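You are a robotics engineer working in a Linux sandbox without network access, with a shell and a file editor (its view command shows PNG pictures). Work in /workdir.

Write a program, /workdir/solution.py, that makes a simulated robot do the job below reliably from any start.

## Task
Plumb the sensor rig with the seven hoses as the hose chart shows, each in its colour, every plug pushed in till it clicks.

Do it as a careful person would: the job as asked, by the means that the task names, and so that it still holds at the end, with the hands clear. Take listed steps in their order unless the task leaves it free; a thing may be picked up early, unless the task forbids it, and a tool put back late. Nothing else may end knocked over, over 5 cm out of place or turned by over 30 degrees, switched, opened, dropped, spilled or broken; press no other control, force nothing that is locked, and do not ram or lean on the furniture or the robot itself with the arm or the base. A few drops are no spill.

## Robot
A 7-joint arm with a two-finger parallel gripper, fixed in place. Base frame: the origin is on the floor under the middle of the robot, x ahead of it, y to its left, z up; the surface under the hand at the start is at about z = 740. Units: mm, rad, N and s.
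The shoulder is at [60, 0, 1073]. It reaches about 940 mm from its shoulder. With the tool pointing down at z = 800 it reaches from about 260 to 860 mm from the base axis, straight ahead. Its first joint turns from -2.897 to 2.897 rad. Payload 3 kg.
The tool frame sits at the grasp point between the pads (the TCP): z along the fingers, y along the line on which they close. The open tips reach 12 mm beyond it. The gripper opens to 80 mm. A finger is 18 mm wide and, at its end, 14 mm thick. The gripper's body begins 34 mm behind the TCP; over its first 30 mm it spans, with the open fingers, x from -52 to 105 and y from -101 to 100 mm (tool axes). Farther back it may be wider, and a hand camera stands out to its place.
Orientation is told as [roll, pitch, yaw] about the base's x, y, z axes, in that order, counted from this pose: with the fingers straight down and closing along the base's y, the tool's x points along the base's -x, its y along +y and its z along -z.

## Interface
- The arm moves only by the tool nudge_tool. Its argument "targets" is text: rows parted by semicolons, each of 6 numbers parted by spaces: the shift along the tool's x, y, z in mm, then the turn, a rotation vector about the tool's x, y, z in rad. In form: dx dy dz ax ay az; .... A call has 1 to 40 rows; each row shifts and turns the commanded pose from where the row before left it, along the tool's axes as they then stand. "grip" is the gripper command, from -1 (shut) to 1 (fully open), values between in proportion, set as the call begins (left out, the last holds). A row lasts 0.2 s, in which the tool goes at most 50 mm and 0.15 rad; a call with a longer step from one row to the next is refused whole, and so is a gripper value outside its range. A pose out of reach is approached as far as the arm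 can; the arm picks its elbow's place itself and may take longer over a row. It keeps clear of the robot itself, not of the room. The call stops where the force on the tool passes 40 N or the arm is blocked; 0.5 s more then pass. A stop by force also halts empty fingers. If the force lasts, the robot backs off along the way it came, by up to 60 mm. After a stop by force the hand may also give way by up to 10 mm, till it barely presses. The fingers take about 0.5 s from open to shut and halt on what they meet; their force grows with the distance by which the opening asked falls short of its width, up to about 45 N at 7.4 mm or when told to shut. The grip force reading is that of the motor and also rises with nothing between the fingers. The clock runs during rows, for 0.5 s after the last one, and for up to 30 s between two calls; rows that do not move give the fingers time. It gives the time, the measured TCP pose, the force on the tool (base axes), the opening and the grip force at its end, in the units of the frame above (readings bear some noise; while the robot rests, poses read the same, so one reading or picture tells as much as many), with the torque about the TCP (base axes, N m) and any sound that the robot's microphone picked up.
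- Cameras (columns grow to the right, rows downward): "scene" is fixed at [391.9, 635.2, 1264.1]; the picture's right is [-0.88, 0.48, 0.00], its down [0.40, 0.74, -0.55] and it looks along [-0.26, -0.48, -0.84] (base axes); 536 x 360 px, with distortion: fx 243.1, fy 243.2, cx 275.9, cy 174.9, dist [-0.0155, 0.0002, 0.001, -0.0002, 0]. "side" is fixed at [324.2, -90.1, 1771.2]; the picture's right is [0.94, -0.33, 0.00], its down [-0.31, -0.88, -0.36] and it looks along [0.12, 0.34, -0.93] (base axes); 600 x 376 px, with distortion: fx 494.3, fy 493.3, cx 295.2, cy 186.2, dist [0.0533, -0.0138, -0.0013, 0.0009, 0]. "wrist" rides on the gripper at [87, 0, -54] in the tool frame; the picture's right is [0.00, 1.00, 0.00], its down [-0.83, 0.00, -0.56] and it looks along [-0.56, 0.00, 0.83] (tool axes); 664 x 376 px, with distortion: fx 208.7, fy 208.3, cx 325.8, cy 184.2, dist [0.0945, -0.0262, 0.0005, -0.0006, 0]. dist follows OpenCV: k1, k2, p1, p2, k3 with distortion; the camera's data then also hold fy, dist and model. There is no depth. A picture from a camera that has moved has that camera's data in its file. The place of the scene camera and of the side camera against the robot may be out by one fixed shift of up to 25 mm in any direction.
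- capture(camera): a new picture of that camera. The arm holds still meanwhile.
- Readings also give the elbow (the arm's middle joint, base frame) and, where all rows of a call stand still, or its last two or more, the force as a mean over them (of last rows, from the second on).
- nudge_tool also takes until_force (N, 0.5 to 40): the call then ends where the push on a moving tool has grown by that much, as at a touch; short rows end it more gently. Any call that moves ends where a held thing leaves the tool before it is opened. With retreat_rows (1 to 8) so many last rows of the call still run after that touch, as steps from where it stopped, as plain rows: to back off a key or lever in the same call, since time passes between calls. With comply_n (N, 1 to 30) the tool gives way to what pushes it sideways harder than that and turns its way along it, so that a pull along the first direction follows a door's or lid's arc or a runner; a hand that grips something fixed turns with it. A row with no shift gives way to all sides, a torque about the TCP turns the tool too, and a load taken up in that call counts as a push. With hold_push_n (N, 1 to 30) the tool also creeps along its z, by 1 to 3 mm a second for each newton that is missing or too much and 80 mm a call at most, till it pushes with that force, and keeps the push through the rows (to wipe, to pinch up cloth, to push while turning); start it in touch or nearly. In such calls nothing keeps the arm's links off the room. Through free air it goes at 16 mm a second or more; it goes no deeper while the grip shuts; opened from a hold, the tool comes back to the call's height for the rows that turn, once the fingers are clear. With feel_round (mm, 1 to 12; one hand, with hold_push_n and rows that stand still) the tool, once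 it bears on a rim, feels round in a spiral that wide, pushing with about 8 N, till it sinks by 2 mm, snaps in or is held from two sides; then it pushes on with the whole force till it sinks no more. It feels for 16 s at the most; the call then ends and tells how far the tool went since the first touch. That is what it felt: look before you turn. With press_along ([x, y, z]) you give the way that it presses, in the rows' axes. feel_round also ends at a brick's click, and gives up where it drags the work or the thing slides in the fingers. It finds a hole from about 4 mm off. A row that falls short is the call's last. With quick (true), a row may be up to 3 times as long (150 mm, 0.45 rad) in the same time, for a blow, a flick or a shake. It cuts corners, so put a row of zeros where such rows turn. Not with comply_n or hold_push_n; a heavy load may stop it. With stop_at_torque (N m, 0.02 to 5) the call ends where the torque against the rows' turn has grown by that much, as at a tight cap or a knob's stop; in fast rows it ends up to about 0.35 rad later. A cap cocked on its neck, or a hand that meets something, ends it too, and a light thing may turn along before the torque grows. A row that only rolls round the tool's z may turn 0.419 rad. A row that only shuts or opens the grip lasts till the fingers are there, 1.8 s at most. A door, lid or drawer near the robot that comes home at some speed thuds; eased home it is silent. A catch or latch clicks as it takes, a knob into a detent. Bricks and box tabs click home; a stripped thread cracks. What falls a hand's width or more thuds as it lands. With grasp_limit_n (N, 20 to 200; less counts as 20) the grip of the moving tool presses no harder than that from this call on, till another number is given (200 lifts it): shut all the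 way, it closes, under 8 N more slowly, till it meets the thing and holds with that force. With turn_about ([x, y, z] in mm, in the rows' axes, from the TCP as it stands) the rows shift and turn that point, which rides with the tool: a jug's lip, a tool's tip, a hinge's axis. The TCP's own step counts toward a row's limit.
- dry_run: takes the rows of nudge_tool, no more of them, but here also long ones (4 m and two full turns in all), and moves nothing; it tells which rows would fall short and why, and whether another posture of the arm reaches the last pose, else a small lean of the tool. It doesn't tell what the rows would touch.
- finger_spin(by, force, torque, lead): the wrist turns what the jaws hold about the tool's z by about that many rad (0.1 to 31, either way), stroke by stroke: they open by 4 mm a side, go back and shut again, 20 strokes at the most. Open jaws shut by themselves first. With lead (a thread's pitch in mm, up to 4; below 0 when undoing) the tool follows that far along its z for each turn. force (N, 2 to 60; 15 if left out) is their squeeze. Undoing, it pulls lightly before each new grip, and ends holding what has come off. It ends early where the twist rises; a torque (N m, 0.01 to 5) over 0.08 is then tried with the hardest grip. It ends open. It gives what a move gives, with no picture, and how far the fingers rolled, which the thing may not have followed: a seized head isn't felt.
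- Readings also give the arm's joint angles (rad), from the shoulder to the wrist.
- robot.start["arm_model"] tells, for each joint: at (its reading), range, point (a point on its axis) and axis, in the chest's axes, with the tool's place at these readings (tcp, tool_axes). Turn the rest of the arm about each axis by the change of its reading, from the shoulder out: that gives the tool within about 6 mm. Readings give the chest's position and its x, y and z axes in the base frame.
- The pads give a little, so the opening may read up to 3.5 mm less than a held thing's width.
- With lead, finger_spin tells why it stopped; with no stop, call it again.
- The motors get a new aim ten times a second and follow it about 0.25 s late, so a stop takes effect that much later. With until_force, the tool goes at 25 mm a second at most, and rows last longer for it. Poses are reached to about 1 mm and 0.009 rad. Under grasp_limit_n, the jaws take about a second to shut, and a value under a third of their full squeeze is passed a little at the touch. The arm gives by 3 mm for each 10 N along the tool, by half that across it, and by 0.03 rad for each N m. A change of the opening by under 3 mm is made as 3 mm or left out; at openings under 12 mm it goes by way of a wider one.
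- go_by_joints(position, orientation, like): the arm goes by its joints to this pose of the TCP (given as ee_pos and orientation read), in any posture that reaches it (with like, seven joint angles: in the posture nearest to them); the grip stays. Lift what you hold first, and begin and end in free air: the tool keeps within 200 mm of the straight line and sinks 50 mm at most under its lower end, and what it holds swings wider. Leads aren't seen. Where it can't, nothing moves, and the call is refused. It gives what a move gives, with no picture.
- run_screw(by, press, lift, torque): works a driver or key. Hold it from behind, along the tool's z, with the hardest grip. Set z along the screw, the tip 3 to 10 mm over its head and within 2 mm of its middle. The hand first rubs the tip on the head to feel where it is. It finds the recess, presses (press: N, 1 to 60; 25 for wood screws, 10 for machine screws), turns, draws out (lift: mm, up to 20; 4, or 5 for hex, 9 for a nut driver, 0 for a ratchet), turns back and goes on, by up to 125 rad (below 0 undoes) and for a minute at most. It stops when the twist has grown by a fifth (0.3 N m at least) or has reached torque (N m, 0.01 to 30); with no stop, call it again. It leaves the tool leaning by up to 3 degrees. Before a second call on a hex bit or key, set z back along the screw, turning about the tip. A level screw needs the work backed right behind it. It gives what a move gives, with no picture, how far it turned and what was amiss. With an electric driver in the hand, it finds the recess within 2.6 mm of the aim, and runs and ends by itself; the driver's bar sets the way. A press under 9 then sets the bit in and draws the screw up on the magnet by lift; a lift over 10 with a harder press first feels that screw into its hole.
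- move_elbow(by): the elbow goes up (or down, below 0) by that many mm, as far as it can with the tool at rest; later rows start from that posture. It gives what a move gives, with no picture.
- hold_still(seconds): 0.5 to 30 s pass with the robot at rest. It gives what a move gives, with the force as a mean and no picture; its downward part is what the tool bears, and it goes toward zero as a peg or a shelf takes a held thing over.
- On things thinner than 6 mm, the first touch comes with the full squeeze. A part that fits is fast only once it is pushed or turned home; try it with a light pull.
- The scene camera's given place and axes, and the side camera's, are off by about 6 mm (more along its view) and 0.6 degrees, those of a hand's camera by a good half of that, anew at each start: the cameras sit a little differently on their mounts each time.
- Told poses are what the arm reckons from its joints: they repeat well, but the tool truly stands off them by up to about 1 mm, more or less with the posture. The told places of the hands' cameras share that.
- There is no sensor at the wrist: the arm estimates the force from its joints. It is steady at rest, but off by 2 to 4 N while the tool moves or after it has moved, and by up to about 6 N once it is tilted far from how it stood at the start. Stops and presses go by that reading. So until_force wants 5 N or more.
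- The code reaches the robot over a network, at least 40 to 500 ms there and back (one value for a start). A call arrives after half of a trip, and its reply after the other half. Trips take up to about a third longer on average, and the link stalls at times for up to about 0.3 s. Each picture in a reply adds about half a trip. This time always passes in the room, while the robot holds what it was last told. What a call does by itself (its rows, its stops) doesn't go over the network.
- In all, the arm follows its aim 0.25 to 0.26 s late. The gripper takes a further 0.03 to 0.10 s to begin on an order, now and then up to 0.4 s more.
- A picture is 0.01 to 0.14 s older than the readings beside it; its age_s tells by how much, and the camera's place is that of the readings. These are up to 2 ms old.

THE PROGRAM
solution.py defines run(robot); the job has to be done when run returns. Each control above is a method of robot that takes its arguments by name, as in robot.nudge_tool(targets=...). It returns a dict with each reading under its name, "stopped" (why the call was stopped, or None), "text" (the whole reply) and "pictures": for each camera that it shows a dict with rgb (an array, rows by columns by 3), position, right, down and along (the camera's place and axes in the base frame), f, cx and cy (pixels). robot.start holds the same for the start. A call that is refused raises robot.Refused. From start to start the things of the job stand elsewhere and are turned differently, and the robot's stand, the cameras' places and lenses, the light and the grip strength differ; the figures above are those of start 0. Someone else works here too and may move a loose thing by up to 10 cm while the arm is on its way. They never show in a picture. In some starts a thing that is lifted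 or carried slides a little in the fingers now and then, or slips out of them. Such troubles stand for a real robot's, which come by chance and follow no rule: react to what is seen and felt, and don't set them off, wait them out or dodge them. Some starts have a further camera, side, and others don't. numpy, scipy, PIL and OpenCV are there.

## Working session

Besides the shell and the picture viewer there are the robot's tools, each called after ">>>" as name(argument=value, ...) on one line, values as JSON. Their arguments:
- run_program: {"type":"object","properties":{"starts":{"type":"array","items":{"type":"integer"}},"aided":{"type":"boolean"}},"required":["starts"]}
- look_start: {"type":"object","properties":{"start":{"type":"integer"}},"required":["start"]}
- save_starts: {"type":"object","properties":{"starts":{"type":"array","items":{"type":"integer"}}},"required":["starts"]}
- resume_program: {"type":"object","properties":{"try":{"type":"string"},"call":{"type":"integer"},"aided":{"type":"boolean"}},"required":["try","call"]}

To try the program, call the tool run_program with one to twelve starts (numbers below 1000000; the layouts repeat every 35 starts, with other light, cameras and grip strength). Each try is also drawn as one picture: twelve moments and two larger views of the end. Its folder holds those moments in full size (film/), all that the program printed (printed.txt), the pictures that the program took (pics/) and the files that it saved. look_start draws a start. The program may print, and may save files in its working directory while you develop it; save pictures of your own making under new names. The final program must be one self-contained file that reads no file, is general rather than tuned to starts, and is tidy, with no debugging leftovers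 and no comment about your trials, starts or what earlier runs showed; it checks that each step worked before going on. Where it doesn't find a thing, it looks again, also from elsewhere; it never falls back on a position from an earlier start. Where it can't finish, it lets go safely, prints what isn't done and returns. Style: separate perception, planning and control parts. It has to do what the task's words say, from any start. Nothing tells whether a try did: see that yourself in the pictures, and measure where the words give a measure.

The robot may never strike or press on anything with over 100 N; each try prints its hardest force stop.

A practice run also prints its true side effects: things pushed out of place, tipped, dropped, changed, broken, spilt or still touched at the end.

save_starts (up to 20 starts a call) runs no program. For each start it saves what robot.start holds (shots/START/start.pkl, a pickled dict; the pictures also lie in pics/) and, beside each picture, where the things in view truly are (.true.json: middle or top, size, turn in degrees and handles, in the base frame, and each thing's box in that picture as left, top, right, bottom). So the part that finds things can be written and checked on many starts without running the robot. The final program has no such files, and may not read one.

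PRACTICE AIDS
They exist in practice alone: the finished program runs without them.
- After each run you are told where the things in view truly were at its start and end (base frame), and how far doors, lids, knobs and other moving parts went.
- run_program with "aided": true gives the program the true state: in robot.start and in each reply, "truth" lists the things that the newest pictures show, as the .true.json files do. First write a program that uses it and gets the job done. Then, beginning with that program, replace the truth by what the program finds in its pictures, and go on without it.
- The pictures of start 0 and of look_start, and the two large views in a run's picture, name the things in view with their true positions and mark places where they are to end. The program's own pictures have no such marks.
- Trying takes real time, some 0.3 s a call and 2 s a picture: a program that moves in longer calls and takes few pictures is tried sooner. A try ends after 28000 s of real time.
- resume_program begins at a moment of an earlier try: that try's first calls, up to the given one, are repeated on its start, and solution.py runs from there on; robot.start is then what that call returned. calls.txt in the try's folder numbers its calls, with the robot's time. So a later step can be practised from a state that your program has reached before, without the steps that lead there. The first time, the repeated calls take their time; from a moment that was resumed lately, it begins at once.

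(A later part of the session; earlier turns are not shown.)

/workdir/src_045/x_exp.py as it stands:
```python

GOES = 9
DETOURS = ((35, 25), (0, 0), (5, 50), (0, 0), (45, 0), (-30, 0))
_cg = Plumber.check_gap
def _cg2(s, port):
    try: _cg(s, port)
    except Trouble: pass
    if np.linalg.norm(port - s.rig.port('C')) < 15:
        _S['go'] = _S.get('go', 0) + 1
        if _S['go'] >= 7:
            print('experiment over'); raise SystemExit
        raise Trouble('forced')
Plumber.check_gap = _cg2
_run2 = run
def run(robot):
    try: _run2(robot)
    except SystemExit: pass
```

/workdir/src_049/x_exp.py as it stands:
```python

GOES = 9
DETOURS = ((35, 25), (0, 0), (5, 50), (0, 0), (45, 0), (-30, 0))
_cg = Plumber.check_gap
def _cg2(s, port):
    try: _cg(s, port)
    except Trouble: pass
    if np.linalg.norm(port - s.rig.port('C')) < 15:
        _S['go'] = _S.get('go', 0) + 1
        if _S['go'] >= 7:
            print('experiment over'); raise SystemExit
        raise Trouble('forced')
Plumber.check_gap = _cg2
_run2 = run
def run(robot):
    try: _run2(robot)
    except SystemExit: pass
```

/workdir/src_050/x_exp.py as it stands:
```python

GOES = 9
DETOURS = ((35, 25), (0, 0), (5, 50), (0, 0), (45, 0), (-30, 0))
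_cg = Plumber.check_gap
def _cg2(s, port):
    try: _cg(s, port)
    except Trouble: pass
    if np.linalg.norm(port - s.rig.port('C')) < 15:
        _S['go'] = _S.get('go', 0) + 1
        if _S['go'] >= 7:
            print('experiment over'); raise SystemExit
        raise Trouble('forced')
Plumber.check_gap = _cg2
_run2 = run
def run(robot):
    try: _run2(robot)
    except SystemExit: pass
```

View /workdir/view/a.png

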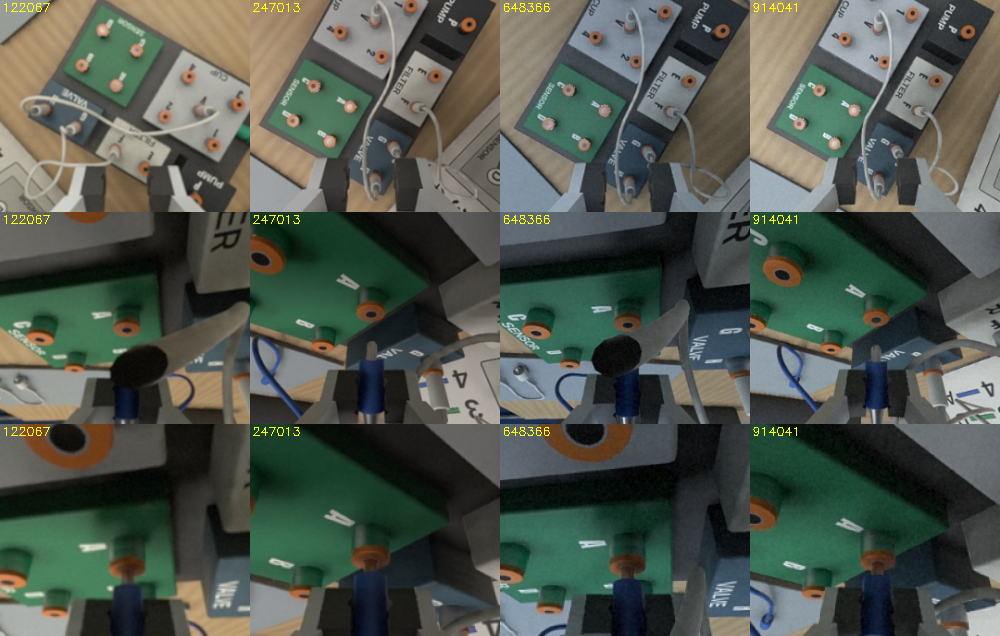

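```bash
cd /workdir && cat dev/lay.sh dev/go_lay.tpl; cat dev/drift4.py | cut -c1-260; python3 dev/drift4.py 030,032,034,045,049,051,052 HG 2>&1 | awk '$5>=40 && $2=="curl"' | cut -c1-130
```

```text
cd /workdir; sed "s/__MOVE__/$3/" dev/go_lay.tpl > /tmp/go.py; python3 dev/res.py $1 $2 plug_next /tmp/go.py; sh dev/mk.sh src/x_log.py src/x_resume.py; date
def far(tag):
    p=_S['p']; r=p.arm.robot.capture(camera='side'); c=p.arm.pose.position
    T=[t for t in r.get('truth') or [] if 'white hose plug' in t['name']]
    L('FAR',tag,_f(p.arm.pose),[(p.rig.to_rig(np.array(t['centre'])).round().astype(int).tolist(),t['tilt']) for t in T if p.rig.to_rig(np.array(t['centre']))[1]<-230 and p.rig.to_rig(np.array(t['centre']))[0]>-115])
_mv=Arm.move
def _move(s,*poses,**k):
    if len(poses)==4 and k.get('speed')==100:
        a,b,c,d=poses
        __MOVE__
        far('end'); _mv(s,d.shifted(UP*-60),speed=80); far('low'); return 1/0
    else: _mv(s,*poses,**k)
Arm.move=_move
def go(p,args):
    try: p.plug_next('white')
    except ZeroDivisionError: pass
import sys,os,re; sys.path.insert(0,'/workdir/dev')
exec(open('/workdir/dev/lib.py').read())
rows=[]
for run in sorted(r for r in os.listdir('/workdir/runs') if r[:3] in sys.argv[1].split(',')):
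    L=open('/workdir/runs/%s/log.txt'%run).read()
    for f in sorted(glob.glob('/workdir/runs/%s/state_*_lay_out.pkl'%run)):
        s=dec(pickle.load(open(f,'rb'))); st=s['st']; rig=st['rig']; ins,far=s['args'][:2]; call=int(f.split('_')[-3])
        i=re.search(r'>> lay_out .* call %d '%call,L).end(); T=L[i:]
        name=re.search(r'>> insert \[(\w)',T)
        m=re.search(r'loose_plugs  -> \[(.*)\]',T)
        if not m or not name or 'TROUBLE' in T[:m.start()]: continue
        name=name.group(1); P=[np.array([float(x) for x in p]) for p in re.findall(r'Plug\(\[ *(-?\d+) +(-?\d+) +(-?\d+)\] h(\d+)',m.group(1))]
        plan=rig.to_rig(far.centre); port=np.array(PORTS[name],float)
        P=[p for p in P if abs(wrap(deg(p[3])-heading_of(p[:3]-port)))<1.6]
        if not P: continue
        p=min(P,key=lambda p:np.linalg.norm(p[:2]-plan[:2]))
        turn=np.degrees(unwound(ins.home)-unwound(landing(far))); b=np.degrees(heading_of(plan-port))
        prev=[dec(pickle.load(open(g,'rb')))['st'] for g in sorted(glob.glob('/workdir/runs/%s/state_*_plug_next.pkl'%run)) if int(g.split('_')[-3])<call][-1]
        colour=[c for c,x in CHART if name in x][0]; tw=[q for q in prev['lying'][colour] if 20<np.linalg.norm(q.centre-st['taken'].centre)<45]
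        curl=np.sign(np.cross(st['taken'].axis,tw[0].centre-st['taken'].centre)[2]) if tw else 0
        rows.append((name,curl,turn,b%360,np.degrees(wrap(heading_of(p[:3]-port)-deg(b))),np.linalg.norm((p[:3]-port)[:2]),np.degrees(wrap(deg(p[3]-b))),np.linalg.norm(rig.to_base(p[:3])[:2]),run[1:3]+'_'+run[9:]+' out %.0f lean %.0f roll %.0f'%(st['mats'].out
pickle.dump(rows,open('/tmp/drift.pkl','wb'))
for r in sorted(rows):
    if r[0] in sys.argv[2] or abs(r[4]-0.19*r[2])>9 or r[5]<205 or abs(r[6]-r[4])>25: print('%s curl %2d turn %4.0f bearing %3.0f drawn %4.0f dist %3.0f head %4.0f radial %3.0f %s'%r)

O=np.array([float(r[-1].split()[2]) for r in rows]); A=np.array([abs(r[4]-0.19*r[2])>9 or r[5]<205 or abs(r[6]-r[4])>25 for r in rows])
for lo,hi in ((-200,-20),(-20,0),(0,10),(10,20),(20,30),(30,40),(40,60),(60,200)): m=(O>=lo)&(O<hi); print(lo,hi,m.sum(),A[m].sum(),''.join(sorted(r[0] for r,k in zip(rows,m) if k)))
A curl -1 turn   75 bearing 235 drawn   16 dist 234 head  -22 radial 759 34_47 out 25 lean 45 roll -66
A curl  1 turn   59 bearing 250 drawn   11 dist 160 head  -47 radial 663 30_28 out 7 lean 45 roll -95
G curl -1 turn   43 bearing 282 drawn    7 dist 249 head    7 radial 864 32_37 out 7 lean 30 roll 115
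G curl -1 turn   44 bearing 274 drawn    5 dist 230 head   15 radial 843 34_45 out 8 lean 45 roll 117
G curl -1 turn   45 bearing 271 drawn    6 dist 232 head   12 radial 837 30_27 out -7 lean 45 roll 93
G curl -1 turn   45 bearing 276 drawn    6 dist 231 head   20 radial 862 30_43 out 15 lean 45 roll 110
G curl -1 turn   45 bearing 278 drawn    7 dist 248 head   16 radial 854 45_157523 out 11 lean 30 roll 99
G curl -1 turn   46 bearing 276 drawn    7 dist 232 head   14 radial 827 45_140015 out 5 lean 45 roll 58
G curl -1 turn   48 bearing 271 drawn    8 dist 230 head   16 radial 804 45_35007 out 6 lean 45 roll 52
G curl -1 turn   48 bearing 271 drawn    5 dist 240 head    5 radial 804 51_35007 out 6 lean 45 roll 52
G curl -1 turn   49 bearing 275 drawn    7 dist 232 head   14 radial 793 32_41 out 12 lean 40 roll 50
G curl -1 turn   50 bearing 268 drawn    4 dist 245 head    8 radial 832 49_849705 out 8 lean 45 roll 93
G curl -1 turn   51 bearing 264 drawn   14 dist 230 head   18 radial 798 34_52 out -2 lean 40 roll 7
G curl -1 turn   51 bearing 266 drawn    8 dist 243 head   10 radial 833 45_367527 out -10 lean 30 roll 67
G curl -1 turn   51 bearing 271 drawn    4 dist 242 head    5 radial 845 49_126953 out 12 lean 45 roll 82
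G curl -1 turn   52 bearing 269 drawn    6 dist 237 head    5 radial 847 34_44 out 18 lean 45 roll 88
G curl -1 turn   52 bearing 273 drawn    8 dist 249 head   18 radial 842 45_518772 out 4 lean 30 roll 80
G curl -1 turn   53 bearing 266 drawn    9 dist 231 head   14 radial 747 32_40 out 10 lean 45 roll 8
G curl -1 turn   54 bearing 264 drawn   11 dist 250 head   28 radial 901 30_46 out 24 lean 35 roll 110
G curl -1 turn   55 bearing 269 drawn    6 dist 245 head    7 radial 786 49_656361 out 11 lean 40 roll 27
G curl -1 turn   56 bearing 264 drawn    7 dist 241 head    8 radial 865 34_51 out -11 lean 40 roll 85
G curl -1 turn   56 bearing 263 drawn    9 dist 239 head   13 radial 746 45_280021 out -0 lean 45 roll -7
G curl -1 turn   57 bearing 254 drawn    8 dist 231 head   14 radial 798 51_247013 out -22 lean 45 roll 12
G curl -1 turn   57 bearing 256 drawn    8 dist 242 head    6 radial 855 45_805748 out 8 lean 45 roll 74
G curl -1 turn   57 bearing 257 drawn    6 dist 244 head    3 radial 848 49_543948 out 8 lean 45 roll 74
G curl -1 turn   57 bearing 261 drawn    6 dist 246 head   22 radial 872 49_121391 out 20 lean 35 roll 96
G curl -1 turn   57 bearing 262 drawn   10 dist 242 head   10 radial 857 34_54 out 18 lean 45 roll 55
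G curl -1 turn   58 bearing 257 drawn    8 dist 246 head    5 radial 852 32_39 out -14 lean 40 roll 84
G curl -1 turn   58 bearing 263 drawn    7 dist 238 head   11 radial 848 30_30 out -18 lean 40 roll 89
G curl -1 turn   58 bearing 263 drawn    9 dist 232 head   12 radial 831 45_678204 out 18 lean 45 roll 59
G curl -1 turn   58 bearing 266 drawn    8 dist 243 head    7 radial 839 32_35 out -7 lean 30 roll 72
G curl -1 turn   59 bearing 254 drawn    7 dist 246 head    4 radial 833 49_441003 out -28 lean 45 roll 43
G curl -1 turn   59 bearing 261 drawn    7 dist 240 head   10 radial 728 49_705780 out 6 lean 45 roll -18
G curl -1 turn   62 bearing 258 drawn    7 dist 242 head    8 radial 844 52_914041 out -17 lean 40 roll 52
G curl -1 turn   64 bearing 251 drawn    7 dist 245 head    4 radial 830 51_932579 out -41 lean 30 roll 58
G curl -1 turn   64 bearing 251 drawn    7 dist 246 head   -1 radial 830 49_932579 out -41 lean 30 roll 58
G curl -1 turn   64 bearing 255 drawn    9 dist 243 head    4 radial 833 30_55 out -9 lean 45 roll 51
G curl -1 turn   64 bearing 255 drawn   11 dist 238 head    9 radial 822 32_88 out -22 lean 30 roll 25
G curl -1 turn   64 bearing 256 drawn   11 dist 237 head   15 radial 820 30_53 out -19 lean 45 roll 25
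G curl -1 turn   64 bearing 259 drawn    9 dist 239 head   11 radial 868 34_48 out 10 lean 40 roll 89
G curl -1 turn   64 bearing 261 drawn    6 dist 245 head   12 radial 816 49_196735 out -39 lean 30 roll 45
G curl -1 turn   65 bearing 250 drawn   12 dist 244 head    9 radial 792 30_25 out -5 lean 35 roll 16
G curl -1 turn   65 bearing 266 drawn   18 dist 237 head   16 radial 881 32_65 out -5 lean 30 roll 102
G curl -1 turn   66 bearing 257 drawn   10 dist 242 head   11 radial 852 32_38 out -27 lean 45 roll 58
G curl -1 turn   67 bearing 244 drawn    9 dist 233 head    9 radial 804 52_648366 out -30 lean 45 roll 8
G curl -1 turn   67 bearing 245 drawn    9 dist 236 head    5 radial 848 45_420034 out -26 lean 40 roll 64
G curl -1 turn   67 bearing 245 drawn    8 dist 234 head    8 radial 842 51_146719 out -26 lean 40 roll 63
G curl -1 turn   67 bearing 254 drawn    7 dist 244 head    5 radial 802 52_247013 out -22 lean 30 roll 11
G curl -1 turn   68 bearing 245 drawn   13 dist 229 head   21 radial 732 45_486886 out -23 lean 45 roll -45
G curl -1 turn   68 bearing 245 drawn    8 dist 235 head    6 radial 722 49_464906 out -23 lean 45 roll -43
G curl -1 turn   70 bearing 241 drawn    8 dist 226 head    5 radial 788 51_648366 out -33 lean 45 roll -8
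G curl -1 turn   72 bearing 251 drawn   16 dist 240 head   19 radial 770 32_36 out -16 lean 45 roll -15
G curl -1 turn   74 bearing 247 drawn   11 dist 245 head    1 radial 870 30_34 out -24 lean 40 roll 78
G curl -1 turn   74 bearing 248 drawn   10 dist 245 head   12 radial 865 34_104 out -24 lean 40 roll 79
G curl -1 turn   74 bearing 257 drawn   12 dist 242 head   17 radial 826 34_123 out -19 lean 30 roll 26
G curl -1 turn   77 bearing 245 drawn   10 dist 244 head   -7 radial 854 49_146719 out -26 lean 30 roll 63
G curl -1 turn   79 bearing 241 drawn   14 dist 233 head   25 radial 836 45_773862 out -38 lean 30 roll 15
G curl -1 turn   79 bearing 241 drawn   15 dist 245 head    1 radial 845 34_47 out -38 lean 30 roll 15
G curl -1 turn   80 bearing 238 drawn   10 dist 225 head    7 radial 838 52_122067 out -53 lean 45 roll 27
G curl -1 turn   80 bearing 238 drawn   10 dist 225 head   10 radial 840 51_122067 out -52 lean 45 roll 27
G curl -1 turn   82 bearing 232 drawn   13 dist 231 head    5 radial 664 30_24 out 32 lean 45 roll -147
G curl -1 turn   83 bearing 233 drawn   14 dist 225 head    4 radial 643 30_31 out 37 lean 45 roll -235
G curl -1 turn   93 bearing 226 drawn   23 dist 222 head  -38 radial 723 30_28 out 36 lean 45 roll -174
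G curl  0 turn   57 bearing 252 drawn   -0 dist 207 head   -3 radial 758 32_88 out -24 lean 70 roll 10
G curl  0 turn   64 bearing 248 drawn    3 dist 194 head   36 radial 813 32_69 out -23 lean 45 roll 79
G curl  1 turn  293 bearing 226 drawn   17 dist 105 head   38 radial 658 34_42 out 30 lean 45 roll -183
H curl -1 turn   41 bearing 275 drawn    7 dist 252 head   14 radial 802 49_939729 out 31 lean 40 roll 32
H curl -1 turn   42 bearing 272 drawn    7 dist 228 head   17 radial 814 32_41 out 60 lean 45 roll 72
H curl -1 turn   47 bearing 271 drawn    8 dist 242 head   25 radial 881 34_45 out 56 lean 35 roll 141
H curl -1 turn   48 bearing 268 drawn    7 dist 245 head    5 radial 875 30_27 out 38 lean 40 roll 117
H curl -1 turn   51 bearing 263 drawn    8 dist 239 head   14 radial 802 49_656361 out 59 lean 45 roll 36
H curl -1 turn   51 bearing 268 drawn   10 dist 231 head   12 radial 833 45_35007 out 54 lean 45 roll 75
H curl -1 turn   51 bearing 268 drawn    8 dist 239 head   13 radial 836 51_35007 out 54 lean 45 roll 75
H curl -1 turn   56 bearing 262 drawn    9 dist 247 head   22 radial 862 49_849705 out 56 lean 35 roll 104
H curl -1 turn   57 bearing 258 drawn   18 dist 221 head   25 radial 816 34_52 out 16 lean 45 roll 11
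H curl -1 turn   57 bearing 260 drawn    8 dist 238 head    5 radial 845 45_367527 out 36 lean 40 roll 77
H curl -1 turn   59 bearing 261 drawn   14 dist 238 head   16 radial 781 49_705780 out 54 lean 45 roll 20
H curl -1 turn   60 bearing 282 drawn   12 dist 240 head    6 radial 883 34_50 out 53 lean 40 roll 112
H curl -1 turn   61 bearing 254 drawn   19 dist 231 head   18 radial 897 32_39 out 7 lean 30 roll 113
H curl -1 turn   62 bearing 257 drawn   12 dist 234 head   11 radial 764 45_280021 out 44 lean 45 roll 4
H curl -1 turn   63 bearing 252 drawn    8 dist 242 head    6 radial 823 49_196735 out 2 lean 40 roll 40
H curl -1 turn   63 bearing 256 drawn   25 dist 226 head   32 radial 901 34_54 out 58 lean 45 roll 56
H curl -1 turn   65 bearing 248 drawn    9 dist 235 head   10 radial 843 32_38 out 12 lean 40 roll 45
H curl -1 turn   65 bearing 248 drawn   20 dist 223 head   27 radial 794 32_36 out 28 lean 45 roll 12
H curl -1 turn   66 bearing 245 drawn   11 dist 229 head   14 radial 809 51_247013 out 13 lean 45 roll 1
H curl -1 turn   66 bearing 245 drawn    9 dist 231 head    7 radial 804 52_247013 out 13 lean 45 roll 1
H curl -1 turn   66 bearing 279 drawn   11 dist 246 head   13 radial 894 32_37 out 51 lean 35 roll 139
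H curl -1 turn   67 bearing 251 drawn   10 dist 235 head   14 radial 841 32_88 out 26 lean 45 roll 48
H curl -1 turn   68 bearing 245 drawn    7 dist 233 head   -0 radial 822 49_441003 out 8 lean 40 roll 30
H curl -1 turn   68 bearing 252 drawn    7 dist 239 head   -1 radial 843 52_914041 out 22 lean 35 roll 51
H curl -1 turn   69 bearing 280 drawn    9 dist 241 head   17 radial 889 32_63 out 39 lean 35 roll 136
H curl -1 turn   73 bearing 242 drawn    8 dist 234 head    5 radial 834 51_932579 out -3 lean 30 roll 57
H curl -1 turn   73 bearing 242 drawn    7 dist 234 head   -1 radial 833 49_932579 out -3 lean 30 roll 57
H curl -1 turn   73 bearing 246 drawn    9 dist 230 head    3 radial 832 30_55 out 30 lean 45 roll 46
H curl -1 turn   74 bearing 241 drawn   18 dist 234 head   22 radial 811 30_25 out 27 lean 45 roll 12
H curl -1 turn   76 bearing 263 drawn   20 dist 218 head   17 radial 790 32_40 out 57 lean 45 roll 32
H curl -1 turn   77 bearing 236 drawn   14 dist 227 head   10 radial 742 45_486886 out 8 lean 45 roll -49
H curl -1 turn   77 bearing 236 drawn   10 dist 226 head    5 radial 729 49_464906 out 7 lean 45 roll -48
H curl -1 turn   78 bearing 263 drawn   10 dist 236 head    2 radial 889 32_65 out 30 lean 35 roll 128
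H curl -1 turn   79 bearing 232 drawn   11 dist 224 head    3 radial 801 52_648366 out -1 lean 45 roll -18
H curl -1 turn   79 bearing 232 drawn    9 dist 221 head    2 radial 794 51_648366 out -1 lean 45 roll -18
H curl -1 turn   79 bearing 233 drawn   27 dist 180 head  -18 radial 865 45_420034 out 2 lean 30 roll 44
H curl -1 turn   79 bearing 233 drawn    9 dist 231 head   17 radial 845 51_146719 out 3 lean 30 roll 44
H curl -1 turn   79 bearing 233 drawn    9 dist 236 head    7 radial 846 49_146719 out 3 lean 30 roll 44
H curl -1 turn   80 bearing 242 drawn   18 dist 161 head  -28 radial 853 34_104 out 17 lean 30 roll 92
H curl -1 turn   80 bearing 242 drawn   12 dist 232 head  -30 radial 884 32_69 out 18 lean 30 roll 92
H curl -1 turn   81 bearing 263 drawn   21 dist 219 head   10 radial 878 32_35 out 9 lean 40 roll 96
H curl -1 turn   82 bearing 258 drawn   17 dist 243 head   10 radial 905 34_51 out 31 lean 35 roll 85
H curl -1 turn   84 bearing 257 drawn   20 dist 224 head   14 radial 870 34_123 out 29 lean 45 roll 62
H curl -1 turn   87 bearing 254 drawn   20 dist 220 head   12 radial 878 30_30 out 25 lean 35 roll 88
H curl -1 turn   93 bearing 247 drawn   12 dist 216 head    1 radial 812 30_53 out 18 lean 45 roll 15
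H curl -1 turn   95 bearing 223 drawn   28 dist 162 head  -15 radial 854 52_122067 out -47 lean 35 roll -20
H curl -1 turn   95 bearing 223 drawn   12 dist 216 head    4 radial 827 51_122067 out -46 lean 35 roll -20
H curl -1 turn  306 bearing 223 drawn   -1 dist 113 head   54 radial 671 30_28 out 48 lean 35 roll -154
H curl  0 turn   60 bearing 238 drawn    0 dist 216 head    8 radial 836 52_122067 out -17 lean 70 roll 67
H curl  0 turn   84 bearing 218 drawn    5 dist 210 head  -10 radial 769 32_69 out -35 lean 70 roll -40
H curl  0 turn   94 bearing 217 drawn   21 dist 158 head   -6 radial 803 30_34 out -40 lean 70 roll -40
```

```bash
cd /workdir; ls; ls src src_050 dev; cat src/x_exp.py src/x_stopA.py; cat dev/mk.sh; wc -l src_050/solution_clean.py
```

```text
__pycache__
dev
pics
runs
shots
solution.py
src
src_016
src_019
src_025
src_026
src_030
src_032
src_033
src_036
src_038
src_042
src_045
src_049
src_050
start0
view
dev:
archv.py
archv2.py
archv3.py
base.py
camlib.py
crop.py
drift.py
drift2.py
drift3.py
drift4.py
e1.py
e2.py
e3.py
e4.py
e5.py
e6.py
e7.py
e8.py
ed.py
endview.py
expv.py
feas.py
feas2.py
feas3.py
findrig.py
fitrig.py
fitrig2.py
gap2.py
gap3.py
gapv.py
go_lay.tpl
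go_regrip.py
go_tw.tpl
heads.py
held.py
held2.py
kin.py
lay.sh
lean.py
lg.sh
lib.py
loop3d.py
loopv.py
mk.sh
mont.py
near.py
pinch.py
portview.py
pushes.py
pv.py
reach.py
res.py
rig0.npz
rig1.npz
rigs.pkl
sightC.py
sightC2.py
sm.py
sm.sh
surround.py
t_det.py
t_plan.py
tw.sh
twv.py
wire.py
wire2.py
worlds.pkl

src:
a_head.py
b_see.py
c_plan.py
d_arm.py
e_job.py
x_collect.py
x_exp.py
x_gap.py
x_log.py
x_probe.py
x_resume.py
x_stopA.py

src_050:
a_head.py
b_see.py
c_plan.py
d_arm.py
e_job.py
solution_clean.py
x_collect.py
x_exp.py
x_gap.py
x_log.py
x_probe.py
x_resume.py
TWISTS["HV"]=deg(60)

_fhole=Plumber.find_hole
def _fh2(s,port,facing):
    _fhole(s,port,facing); name=min(PORTS,key=lambda n:np.linalg.norm(s.rig.port(n)-port))
    if name in 'A2': s.eye.look(); L('   gap',name,'pic',_S['k'])
Plumber.find_hole=_fh2
_ins2=Plumber.insert
def _arch(s,tag):
    v=s.eye.look_from(*[viewing(s.rig.to_base((50,-95,90)),s.rig.yaw+deg(h),deg(-34),230) for h in (120,150,180,210)])
    m=[s.rig.to_rig(np.array(t['centre'])) for t in s.arm.reading['truth'] if t['name'].startswith('white hose') and 'plug' not in t['name']]
    m=min(m,key=lambda p:np.linalg.norm(p-[54,-92,90])); L('   arch',tag,'pic',_S['k'],'normal %.0f z %.0f'%(m@[.864,.504,0],m[2]))
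def _ins3(s,name,insertion):
    _ins2(s,name,insertion)
    if name in 'VA': _arch(s,name)
    if name=='A': raise _Cap
Plumber.insert=_ins3
cd /workdir; cat src/a_head.py src/b_see.py src/c_plan.py src/d_arm.py src/e_job.py "$@" > solution.py; python3 -m py_compile solution.py && wc -l solution.py
1769 src_050/solution_clean.py
```

```bash
cd /workdir; cat src/a_head.py src/c_plan.py
```

```text
"""Plumb the sensor rig with the seven hoses of the hose chart.

A lying plug is taken by its barrel with the hand leaning back over the hose. At its port the
slanted tip is pressed against the side of the port's post, which turns the plug upright between
the pads; then it is lifted into the hole and pushed home. The far end of the hose is laid out on
a free spot beside the rig, from where it is plugged in the same way.

Units are mm, rad and N, in the robot's base frame unless a name says otherwise.
"""
import itertools
from dataclasses import dataclass, replace

import cv2
import numpy as np
from scipy.optimize import brentq, least_squares, minimize
from scipy.spatial import ConvexHull
from scipy.spatial.transform import Rotation

# ======================================================================================
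# The job and the shapes of its parts
# ======================================================================================

CHART = (("white", "FG"), ("white", "HV"), ("blue", "4A"), ("yellow", "2C"),
         ("red", "1B"), ("green", "3D"), ("white", "PE"))

# The rig's frame: x to its back, y to its left, z up, with the origin on the bench under port V.
PORTS = {"1": (32, 38, 55), "2": (32, -38, 55), "3": (-32, 38, 55), "4": (-32, -38, 55),
         "V": (0, 0, 55), "A": (28, -119.3, 45), "B": (28, -175.4, 45),
         "C": (-30, -119.3, 45), "D": (-30, -175.4, 45), "P": (107.6, 46, 69),
         "E": (107.6, -26, 59), "F": (107.6, -74, 59), "G": (107.6, -136.2, 59),
         "H": (107.6, -184.3, 59)}
# Boxes of the rig as x from, x to, y from, y to, top.
BLOCKS = ((-81, 140, -217, 106, 12), (-65, 54, -62, 62, 40), (-65, 51, -200, -94, 30),
          (70, 127, -205, -115, 44), (70, 127, -93, -7, 44), (69, 128, 16, 92, 54),
          (-21, 5, 62, 106, 41))
POST_RADIUS = 7.6
BENCH_Z = 740.0
MAT = 8.0

# A plug is measured from the middle of its coloured barrel; its tip ends in a ball.
BARREL_RADIUS, BARREL_HALF, TIP, BALL = 6.5, 12.0, 22.0, 2.6
# The edges of one half of a plug seen from its side, from (along, across) to (along, across).
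PLUG_EDGES = np.array([[(21.8, 0), (21, 1.7)], [(19, 2.6), (13.5, 2.6)], [(12.4, 0), (12.4, 2)],
                       [(12.4, 3.8), (12.2, 5.6)], [(11, 6.5), (4, 6.5)], [(3, 6.5), (-11, 6.5)],
                       [(-12.2, 5.8), (-12.4, 4.5)], [(-12.4, 3), (-12.4, 0)], [(-13.5, 3.9), (-19, 3)],
                       [(-20.2, 2), (-20.2, 0)]])

UP = np.array([0.0, 0.0, 1.0])
deg = np.radians


# ======================================================================================
# Geometry
# ======================================================================================

def unit(vector):
    return np.asarray(vector, float) / np.linalg.norm(vector)


def level(heading):
    """The level unit vector with this heading."""
    return np.array([np.cos(heading), np.sin(heading), 0.0])


def heading_of(vector):
    return np.arctan2(vector[1], vector[0])


def wrap(angle):
    return (angle + np.pi) % (2 * np.pi) - np.pi


def tool_axes(heading, tilt):
    """The tool's axes with the camera's side towards `heading` and lowered by `tilt`."""
    ahead = level(heading)
    x = ahead * np.cos(tilt) - UP * np.sin(tilt)
    z = -UP * np.cos(tilt) - ahead * np.sin(tilt)
    return np.column_stack([x, np.cross(z, x), z])


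@dataclass
class Pose:
    """A pose of the tool whose fingers close along a level line."""
    position: np.ndarray
    heading: float
    tilt: float

    @property
    def axes(self):
        return tool_axes(self.heading, self.tilt)

    def to_base(self, points):
        return points @ self.axes.T + self.position

    def to_tool(self, points):
        return (points - self.position) @ self.axes

    def shifted(self, shift):
        return replace(self, position=self.position + shift)

    def at_height(self, z):
        return self.shifted(UP * (z - self.position[2]))

    @staticmethod
    def placing(point_in_tool, point, heading, tilt):
        """The pose that brings a point of the tool to a point of the room."""
        return Pose(point - tool_axes(heading, tilt) @ point_in_tool, heading, tilt)


@dataclass
class Rig:
    origin: np.ndarray
    yaw: float

    @property
    def axes(self):
        return Rotation.from_euler("z", self.yaw).as_matrix()

    def to_base(self, points):
        return np.asarray(points, float) @ self.axes.T + self.origin

    def to_rig(self, points):
        return (np.asarray(points, float) - self.origin) @ self.axes

    def port(self, name):
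        return self.to_base(PORTS[name])

    def floor(self, points):
        """The height of the bench or of the rig's blocks under points."""
        x, y, _ = np.moveaxis(self.to_rig(points), -1, 0)
        tops = [top * ((x > x0) & (x < x1) & (y > y0) & (y < y1)) for x0, x1, y0, y1, top in BLOCKS]
        return self.origin[2] + np.max(tops, axis=0)


@dataclass(eq=False)
class Plug:
    """The middle of a plug's barrel and the direction of its tip."""
    centre: np.ndarray
    axis: np.ndarray


def apart(plug, others, distance):
    return all(np.linalg.norm(plug.centre - other.centre) > distance for other in others)


@dataclass
class Hold:
    """How a plug sits in the hand: the middle of its barrel in the tool's frame, and the angle
    by which the hand leans back over the hose from standing square on the plug."""
    centre: np.ndarray
    lean: float

    @property
    def axis(self):
        return np.array([np.cos(self.lean), 0.0, np.sin(self.lean)])

    @property
    def ball(self):
        return self.centre + (TIP - BALL) * self.axis

    @property
    def pivot(self):
        """The plug turns about the point where it leaves the pads at their rear edge."""
        return self.centre - self.axis * min(BARREL_HALF, (self.centre[0] + 8) / max(0.05, self.axis[0]))

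    @property
    def sound(self):
        """Whether the barrel sticks out far enough to be plugged in, and is still held firmly."""
        return -1.5 < (self.centre - self.pivot) @ self.axis and self.centre @ self.axis < 17

    def turned_to(self, ball):
        """The hold after the plug has turned between the pads till its tip is at this point."""
        way = ball - self.pivot
        turned = Hold(np.zeros(3), np.arctan2(way[2], way[0]))
        return replace(turned, centre=ball - turned.ball)

    def upright(self, tilt):
        """The hold after the plug has been turned to hang straight down from a hand with this tilt."""
        down = np.array([np.sin(tilt), 0.0, np.cos(tilt)])
        return self.turned_to(self.pivot + down * np.linalg.norm(self.ball - self.pivot))


def prism(profile, y_from, y_to):
    return np.array([(x, y, z) for x, z in profile for y in (y_from, y_to)], float)


def finger_corners(opening):
    """Corner points of the two fingers in the tool's frame."""
    half = opening / 2
    finger = np.vstack([prism([(-9, 12), (9, 12)], half, half + 14), prism([(-11, -34), (11, -34)], half, half + 36)])
    return [finger, finger * [1, -1, 1]]


HAND = (prism([(21, -34), (-21, -34), (32, -95), (-32, -95), (32, -126), (-32, -126)], -102, 102),
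        prism([(-52, -45), (-20, -45), (-52, -95), (-20, -95)], -23, 23),
        prism([(97, -47), (77, -61), (90, -80), (110, -66)], -22, 22),
        prism([(90, -63), (93, -72), (28, -92), (30, -101)], -10, 10),
        np.array([55 * level(angle) + [0, 0, z] for angle in deg(np.arange(0, 360, 45)) for z in (-126, -320)]))
PALM_EDGE = np.array([(x, y, z) for x, z in ((22, -33), (22, -45), (-21, -33)) for y in range(-100, 101, 10)], float)
SHOULDER = np.array([60.0, 0.0, 1073.0])
UPPER_ARM, FOREARM, WRIST = 327.0, 393.0, 207.0
WRIST_STOP = deg(135)   # the middle of the angles that the last joint cannot take
CAMERA, CAMERA_LOOKS = np.array([87.0, 0.0, -54.0]), np.array([-0.56, 0.0, 0.83])



# ======================================================================================
# Planning
# ======================================================================================

OPENING = 27.0          # wide enough for a barrel, narrow enough to pass beside the next one
TRAVEL_Z = 925.0        # above the arches of the plugged hoses
FREE_Z = 975.0          # no plugged hose can be pulled up so far
HANGING_Z = 1080.0      # a held hose hangs free of the bench
CROSSING_Z = 1200.0     # it hangs free of the rig and its hoses
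HOSE_REACH = 255.0      # how far the ends of a hose can be drawn apart without pulling on a port
LAY_DISTANCE = 220.0    # from a port to where the far plug of its hose is laid
DRAWN_ROUND = 0.19      # the part of the hand's turn by which that plug is then drawn round the port
FULL_STRETCH = 700.0    # from the shoulder to the wrist
LEAST_LEAN = deg(29)    # of a hold that can be swung upright in a port
# Turns of the hand at the second end of a hose, so that no plug comes down on another hose and pinches it:
# the slack of 4-A is wound into an S clear of port C, and port 2 is entered from the side away from H-V.
TWISTS = {"4A": deg(62), "2C": deg(-50)}

# What stands around the rig, in its frame: the chart that leans behind it and a bin on its right.
CHART_FACE = np.array([(160 + 0.36 * z, y, z) for y in range(-330, 221, 15) for z in range(0, 311, 15)])
BIN = level_grid(np.array([120.0, -620.0, 130.0]), 120, 120, 20).reshape(-1, 3)


def ring(centre, radius):
    return np.array([centre + radius * level(angle) for angle in deg(np.arange(0, 360, 45))])


def distance_to_segments(point, segments):
    """The level distance from a point to the nearest of some segments."""
    distances = [np.inf]
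    for start, end in segments:
        way, offset = (end - start)[:2], (point - start)[:2]
        distances.append(np.linalg.norm(offset - way * np.clip(offset @ way / (way @ way), 0, 1)))
    return min(distances)


def hose_span(plug):
    """The stretch that a plug and its half of a folded hose take up on a mat."""
    return plug.centre + TIP * plug.axis, plug.centre - 160 * plug.axis


class Obstacles:
    """Points on everything rigid that the hand could meet."""

    def __init__(self, rig, seated, lying, mats):
        tops = [np.stack(np.meshgrid(np.linspace(x0, x1, (x1 - x0) // 8), np.linspace(y0, y1, (y1 - y0) // 8), top), -1)
                for x0, x1, y0, y1, top in BLOCKS]
        beside_mats = mats.outside(rig.to_base(CHART_FACE * [0, 1, 0] + CHART_FACE[0] * [1, 0, 0])) > 130
        points = [rig.to_base(part.reshape(-1, 3)) for part in tops + [CHART_FACE[beside_mats], BIN]]
        points += [ring(rig.port(name), 8) for name in PORTS]
        points += [ring(rig.port(name) + UP * height, radius)
                   for name in seated for height, radius in ((12, 6.5), (24, 6.5), (33, 3))]
        for plug in lying:
            side = unit(np.cross(plug.axis, UP))
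            points.append([plug.centre + along * plug.axis + BARREL_RADIUS * out
                           for along in (-12, -4, 4, 12) for out in (side, UP, -side)])
        self.points = np.concatenate(points)
        self.ground = rig.origin[2] + MAT
        self._planes = {}

    def clearance(self, pose, opening):
        """How far the hand stays from everything; the fingers, which have to go close, get 4 mm extra."""
        if opening not in self._planes:
            self._planes[opening] = [np.unique(ConvexHull(part).equations.round(6), axis=0)
                                     for part in finger_corners(opening) + list(HAND)]
        near = pose.to_tool(self.points[np.linalg.norm(self.points - pose.position, axis=1) < 340])
        gaps = [(near @ planes[:, :3].T + planes[:, 3]).max(axis=1).min(initial=99) for planes in self._planes[opening]]
        above_ground = pose.to_base(np.concatenate(HAND))[:, 2].min() - self.ground + MAT
        return min(gaps[0] + 4, gaps[1] + 4, above_ground, *gaps[2:])


def crowding(clearance):
    return 3 * max(0.0, 9 - clearance)


def stretch(position, axes):
    """How far the wrist is from the shoulder with the tool at this place."""
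    way = position - WRIST * axes[:, 2] - SHOULDER
    along = way @ axes[:, 2]
    return np.hypot(along, np.sqrt(max(0.0, way @ way - along ** 2)) - 88)


def wrist_angle(pose):
    """About where the last joint stands at a pose, with the elbow up."""
    axes = pose.axes
    way = pose.position - WRIST * axes[:, 2] - SHOULDER
    length = np.clip(stretch(pose.position, axes), 100, FOREARM + UPPER_ARM - 5)
    dip = np.arccos((FOREARM ** 2 + length ** 2 - UPPER_ARM ** 2) / (2 * FOREARM * length)) - np.arcsin(unit(way)[2])
    x, y, _ = (level(heading_of(way)) * np.cos(dip) - UP * np.sin(dip)) @ axes
    return WRIST_STOP - np.pi + wrap(np.arctan2(y, -x) - WRIST_STOP + np.pi)


def near_wrist_stop(pose):
    """A cost that grows as a pose nears the angles that the last joint cannot take."""
    margin = abs(np.degrees(wrap(wrist_angle(pose) - WRIST_STOP)))
    return max(0.0, 35 - margin) + 4 * max(0.0, 24 - margin)


def unwound(pose, wrist=None):
    """A pose's heading, counted so that turning between two of them avoids the wrist's stop."""
    by_wrist = heading_of(pose.position) + np.pi - (wrist_angle(pose) if wrist is None else wrist)
    return by_wrist + wrap(pose.heading - by_wrist)


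def overreach(pose):
    """A cost that grows as the arm has to stretch for a pose."""
    length = stretch(pose.position, pose.axes)
    return 0.5 * max(0.0, length - 650) + 5 * max(0.0, length - FULL_STRETCH)


def leaned_into_reach(position, axes):
    """The tool's axes, leaned away from the shoulder as far as it takes to reach a place."""
    if stretch(position, axes) <= FULL_STRETCH + 5:
        return axes
    outward = unit(position - SHOULDER)
    hinge, most = unit(np.cross(axes[:, 2], outward)), max(0.0, np.arccos(axes[:, 2] @ outward) - deg(25))

    def leaned(angle):
        return Rotation.from_rotvec(angle * hinge).as_matrix() @ axes

    def excess(angle):
        return stretch(position, leaned(angle)) - FULL_STRETCH - 5

    return leaned(most if excess(most) > 0 else brentq(excess, 0, most))


def viewing(point, heading, tilt, distance):
    """The pose from which the hand's camera looks at a point."""
    return Pose.placing(CAMERA + CAMERA_LOOKS * distance, point, heading, tilt)


def lying_hold(lean):
    """The hold on a lying plug, with the fingertips just clear of the ground."""
    axis, down = np.array([np.cos(lean), 0, np.sin(lean)]), np.array([-np.sin(lean), 0, np.cos(lean)])
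    depth = 12 * np.cos(lean) + 9 * abs(np.sin(lean)) - BARREL_RADIUS + 1
    return Hold(5 * max(0.0, lean / deg(45)) * axis + depth * down, lean)


def grasp(plug, lean, skew=0.0):
    """The pose that takes a lying plug, and the hold it gives."""
    hold = lying_hold(lean)
    return Pose.placing(hold.centre, plug.centre, heading_of(plug.axis) + skew, -lean - np.arcsin(plug.axis[2])), hold


def ground_gap(plug, pose):
    """How far the fingertips of a grasp are above the ground that the plug rests on."""
    sine, cosine = abs(plug.axis[2]), np.linalg.norm(plug.axis[:2])
    ground = plug.centre[2] - max(BARREL_HALF * sine + BARREL_RADIUS * cosine, (TIP - BALL) * sine + BALL)
    return pose.to_base(finger_corners(OPENING)[0])[:, 2].min() - ground


def plan_grasps(plug, obstacles):
    """The free ways to take a plug as (cost, pose, hold), the best first."""
    options = []
    for lean, skew in itertools.product((45, 40, 35, 30, 15, 0, -15), (0, 10, -10, 20, -20)):
        pose, hold = grasp(plug, deg(lean), deg(skew))
        clearance = obstacles.clearance(pose, OPENING)
        if clearance > 1 and abs(pose.tilt) < deg(55) and stretch(pose.position, pose.axes) < FULL_STRETCH - 3:
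            cost = 45 - lean + 100 * (hold.lean < LEAST_LEAN) + 0.9 * abs(skew) + crowding(clearance + 4)
            options.append((cost + overreach(pose) + 0.2 * near_wrist_stop(pose), pose, hold))
    return sorted(options, key=lambda option: option[0])


def side_looks(pose, obstacles):
    """Poses beside a grasp from which the camera sees whether the plug lies flat, the freest first."""
    left = level(pose.heading + np.pi / 2)
    looks = [pose.shifted(UP * height + left * side * way)
             for height, side in ((70, 110), (120, 130)) for way in (1, -1)]
    room = [min(obstacles.clearance(look, OPENING), 60) - 0.3 * look.position[2] for look in looks]
    return [looks[i] for i in np.argsort(room)[::-1] if obstacles.clearance(looks[i], OPENING) > 15]


def firm_hold(tilt):
    """The hold on a plug that stands upright well inside the pads of a hand with this tilt."""
    return Hold(np.array([-2.0, 0.0, 11.5]), np.pi / 2 - tilt)


@dataclass
class Insertion:
    """The poses with the slanted tip just short of the port's post, with the plug turned upright
    against the post, with the plug home, and with the plug home in a firm hold."""
    at_post: Pose
    turned: Pose
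    home: Pose
    firm: Pose

    @staticmethod
    def into(port, hold, heading, tilt):
        upright = hold.upright(tilt)
        touching = port - (POST_RADIUS + BALL) * level(heading) - 3.5 * UP
        against_riding_up = np.interp(hold.lean, deg([30, 45]), [2.5, 0]) * UP
        return Insertion(Pose.placing(hold.ball, touching - against_riding_up - 4.5 * level(heading), heading, tilt),
                         Pose.placing(upright.ball, touching, heading, tilt),
                         Pose.placing(upright.centre, port + UP * BARREL_HALF, heading, tilt),
                         Pose.placing(firm_hold(tilt).centre, port + UP * BARREL_HALF, heading, tilt))


def insertions(port, hold, obstacles):
    """The free ways to plug into a port as (cost, insertion)."""
    options = []
    for heading, tilt in itertools.product(deg(np.arange(0, 360, 10)), (10, 15, 20, 25, 30)):
        insertion = Insertion.into(port, hold, heading, deg(tilt))
        clearance = obstacles.clearance(insertion.home, 22.0)
        if clearance > 1 and stretch(insertion.home.position, insertion.home.axes) < FULL_STRETCH - 8:
            clearance = min(clearance, obstacles.clearance(insertion.at_post, 12.0) + 2,
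                            obstacles.clearance(insertion.firm, 22.0) + 1)
            if clearance > 1:
                cost = 1.2 * abs(tilt - 21) + crowding(clearance) + near_wrist_stop(insertion.home)
                options.append((cost, insertion))
    return options


def off_line(pose, trailing):
    """A cost for how far a hand is turned from having its hose trail behind it towards a heading."""
    return 0.2 * abs(np.degrees(wrap(pose.heading - trailing - np.pi)))


def landing(far_plug):
    """The pose from which the far plug of a hanging hose is lowered to the bench."""
    inward = -far_plug.axis
    return Pose(far_plug.centre - 30 * inward, heading_of(inward), deg(-30)).at_height(HANGING_Z)


def dragging(turn, curl):
    """A cost for how much a turn of the hand drags at the far plug that it has just laid down.

    A hose keeps the curl that it was supplied with; a turn against the curl does little harm.
    """
    turn = np.degrees(turn)
    with_curl = np.maximum(0, turn * curl - 15) if curl else 0.6 * np.maximum(0, abs(turn) - 30)
    return 0.1 * abs(turn) + with_curl + 0.6 * np.maximum(0, abs(turn) - 60)


def over_the_hoses(goal, hold, anchor):
    """The pose above a goal that is as high over the other hoses as the held one allows."""
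    if anchor is None:
        return goal.at_height(TRAVEL_Z - 15)
    span = goal.to_base(hold.centre - 25 * hold.axis) - anchor - 34 * UP
    rise = np.sqrt(max(0.0, HOSE_REACH ** 2 - span[:2] @ span[:2])) - span[2]
    return goal.at_height(np.clip(goal.position[2] + rise, TRAVEL_Z - 15, FREE_Z + 15))


def hemmed_in(plug, obstacles, spare):
    """A cost that grows as a lying plug has less room among the spare hoses and rigid things."""
    spans = [hose_span(other) for other in spare]
    room = min(distance_to_segments(plug.centre + along * plug.axis, spans) for along in (-30, 10, 50))
    steep, shallow = (grasp(plug, deg(lean))[0] for lean in (35, 45))
    return (3 * max(0.0, 50 - room) + 0.2 * max(0.0, 100 - room)
            + crowding(obstacles.clearance(steep.shifted(-10 * plug.axis), OPENING))
            + 0.3 * crowding(obstacles.clearance(shallow, OPENING)))


class Mats:
    """The parts of the two mats that the hoses took up: flat ground to lay plugs on."""

    def __init__(self, rig, plugs):
        self.height = rig.origin[2] + MAT + BARREL_RADIUS
        self.edges = []
        for on_left in (True, False):
            side = [plug for plug in plugs if (rig.to_rig(plug.centre)[1] > 0) == on_left]
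            if side:
                behind = -unit(sum(plug.axis * np.sign(plug.axis @ (rig.origin - plug.centre)) for plug in side))
                corners = np.concatenate([ring(plug.centre + way * behind, 10) for plug in side for way in (0, 140)])
                self.edges.append(ConvexHull(corners[:, :2]).equations)
        if not self.edges:
            raise Trouble("no hoses were found")

    def outside(self, points):
        """How far points lie off the mats."""
        return np.min([(points[..., :2] @ edges[:, :2].T + edges[:, 2]).max(axis=-1) for edges in self.edges], axis=0)

    def cost_of_lying(self, centre, heading, obstacles, spare):
        """How hard it would be to take up a plug that is laid down here, and that plug.

        The hose may spring aside as it is let go, so the places to its left and right count too.
        """
        plug, *sprung = (Plug(np.r_[(centre + 55 * side * level(heading + np.pi / 2))[:2], self.height],
                              level(heading + side * deg(25))) for side in (0, 1, -1))
        cost = 2 * max(0.0, self.outside(centre) + 15)
        if cost < 150:
            steep, shallow = (grasp(plug, deg(lean))[0] for lean in (35, 45))
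            cost += hemmed_in(plug, obstacles, spare) + 0.4 * near_wrist_stop(steep) + overreach(shallow)
        if cost > 150:
            return 150 + cost, plug
        return cost + 0.3 * sum(min(150, hemmed_in(other, obstacles, spare)) for other in sprung), plug


def plan_lay_out(rig, ways_in, taken, curl, mats, obstacles, spare):
    """Choose the port to be plugged first and where the far plug of the hose is laid meanwhile.

    `ways_in` holds the insertions for each of the hose's two ports. Both the spot where the plug lands
    and the one that it is drawn to have to be handy. Gives (cost, port, far plug).
    """
    options, bearings = [], deg(np.arange(0, 360, 3))
    for name, other in itertools.permutations(ways_in):
        port, second = rig.port(name), rig.port(other)
        costs, headings = np.array([(cost, unwound(way.home)) for cost, way in ways_in[name]] or [(500, 0)]).T
        lying, plugs = zip(*[mats.cost_of_lying(port + LAY_DISTANCE * level(bearing), bearing, obstacles, spare)
                             for bearing in bearings])
        for bearing, landed, plug in zip(bearings, lying, plugs):
            line = port + np.outer(np.arange(0, LAY_DISTANCE, 10), level(bearing))
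            twist = abs(unwound(Pose(second, heading_of(second - port), 0)) - unwound(Pose(plug.centre, bearing, 0)))
            effort = (40 * np.mean(rig.floor(line) > rig.origin[2]) + 12 * twist
                      + 0.02 * np.linalg.norm(plug.centre - taken.centre))
            turns = headings - unwound(landing(plug))
            drawn = np.interp(bearing + DRAWN_ROUND * turns, bearings, lying, period=2 * np.pi)
            plugging_in = np.min(costs + dragging(turns, curl) + 0.6 * drawn)
            options.append((0.4 * landed + effort + plugging_in, name, plug))
    return min(options, key=lambda option: option[0])


def plan_set_down(plug, anchor, mats, obstacles, spare, shunned):
    """A handier place for an awkward plug, near where it lay and, if plugged, within its hose's reach.

    Places where it would not stay before are shunned.
    """
    options = []
    for heading in deg(np.arange(0, 360, 10)):
        if anchor is None:
            places = [(plug.centre + distance * level(heading), heading_of(plug.axis) + deg(turn))
                      for distance in (50, 100, 150, 200, 260) for turn in (-90, -45, 0, 45, 90)]
        else:
            places = [(anchor + distance * level(heading), heading) for distance in (180, 200, 220)]
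        for centre, facing in places:
            cost, place = mats.cost_of_lying(centre, facing, obstacles, spare)
            effort = 0.05 * np.linalg.norm(place.centre - plug.centre) + 4 * (1 - place.axis @ plug.axis)
            repeats = sum(np.linalg.norm(place.centre - other.centre) < 40 for other in shunned)
            options.append((cost + effort + 40 * repeats, place))
    return min(options, key=lambda option: option[0])[1]


def facing_rig(plug, rig):
    return plug.axis @ unit(rig.origin - plug.centre)


def has_twin(plug, plugs, rig):
    """Whether a plug still lies as supplied: beside the other end of its hose, facing the rig."""
    return facing_rig(plug, rig) > 0.3 and any(
        other is not plug and other.axis @ plug.axis > 0.85 and np.linalg.norm(other.centre - plug.centre) < 60
        for other in plugs)


def curl_of(plug, plugs):
    """1 or -1 if the other end of a plug's hose lies alongside on its left or right, else 0."""
    for other in plugs:
        if other.axis @ plug.axis > 0.85 and 20 < np.linalg.norm(other.centre - plug.centre) < 45:
            return np.sign(np.cross(plug.axis, other.centre - plug.centre)[2])
    return 0
```

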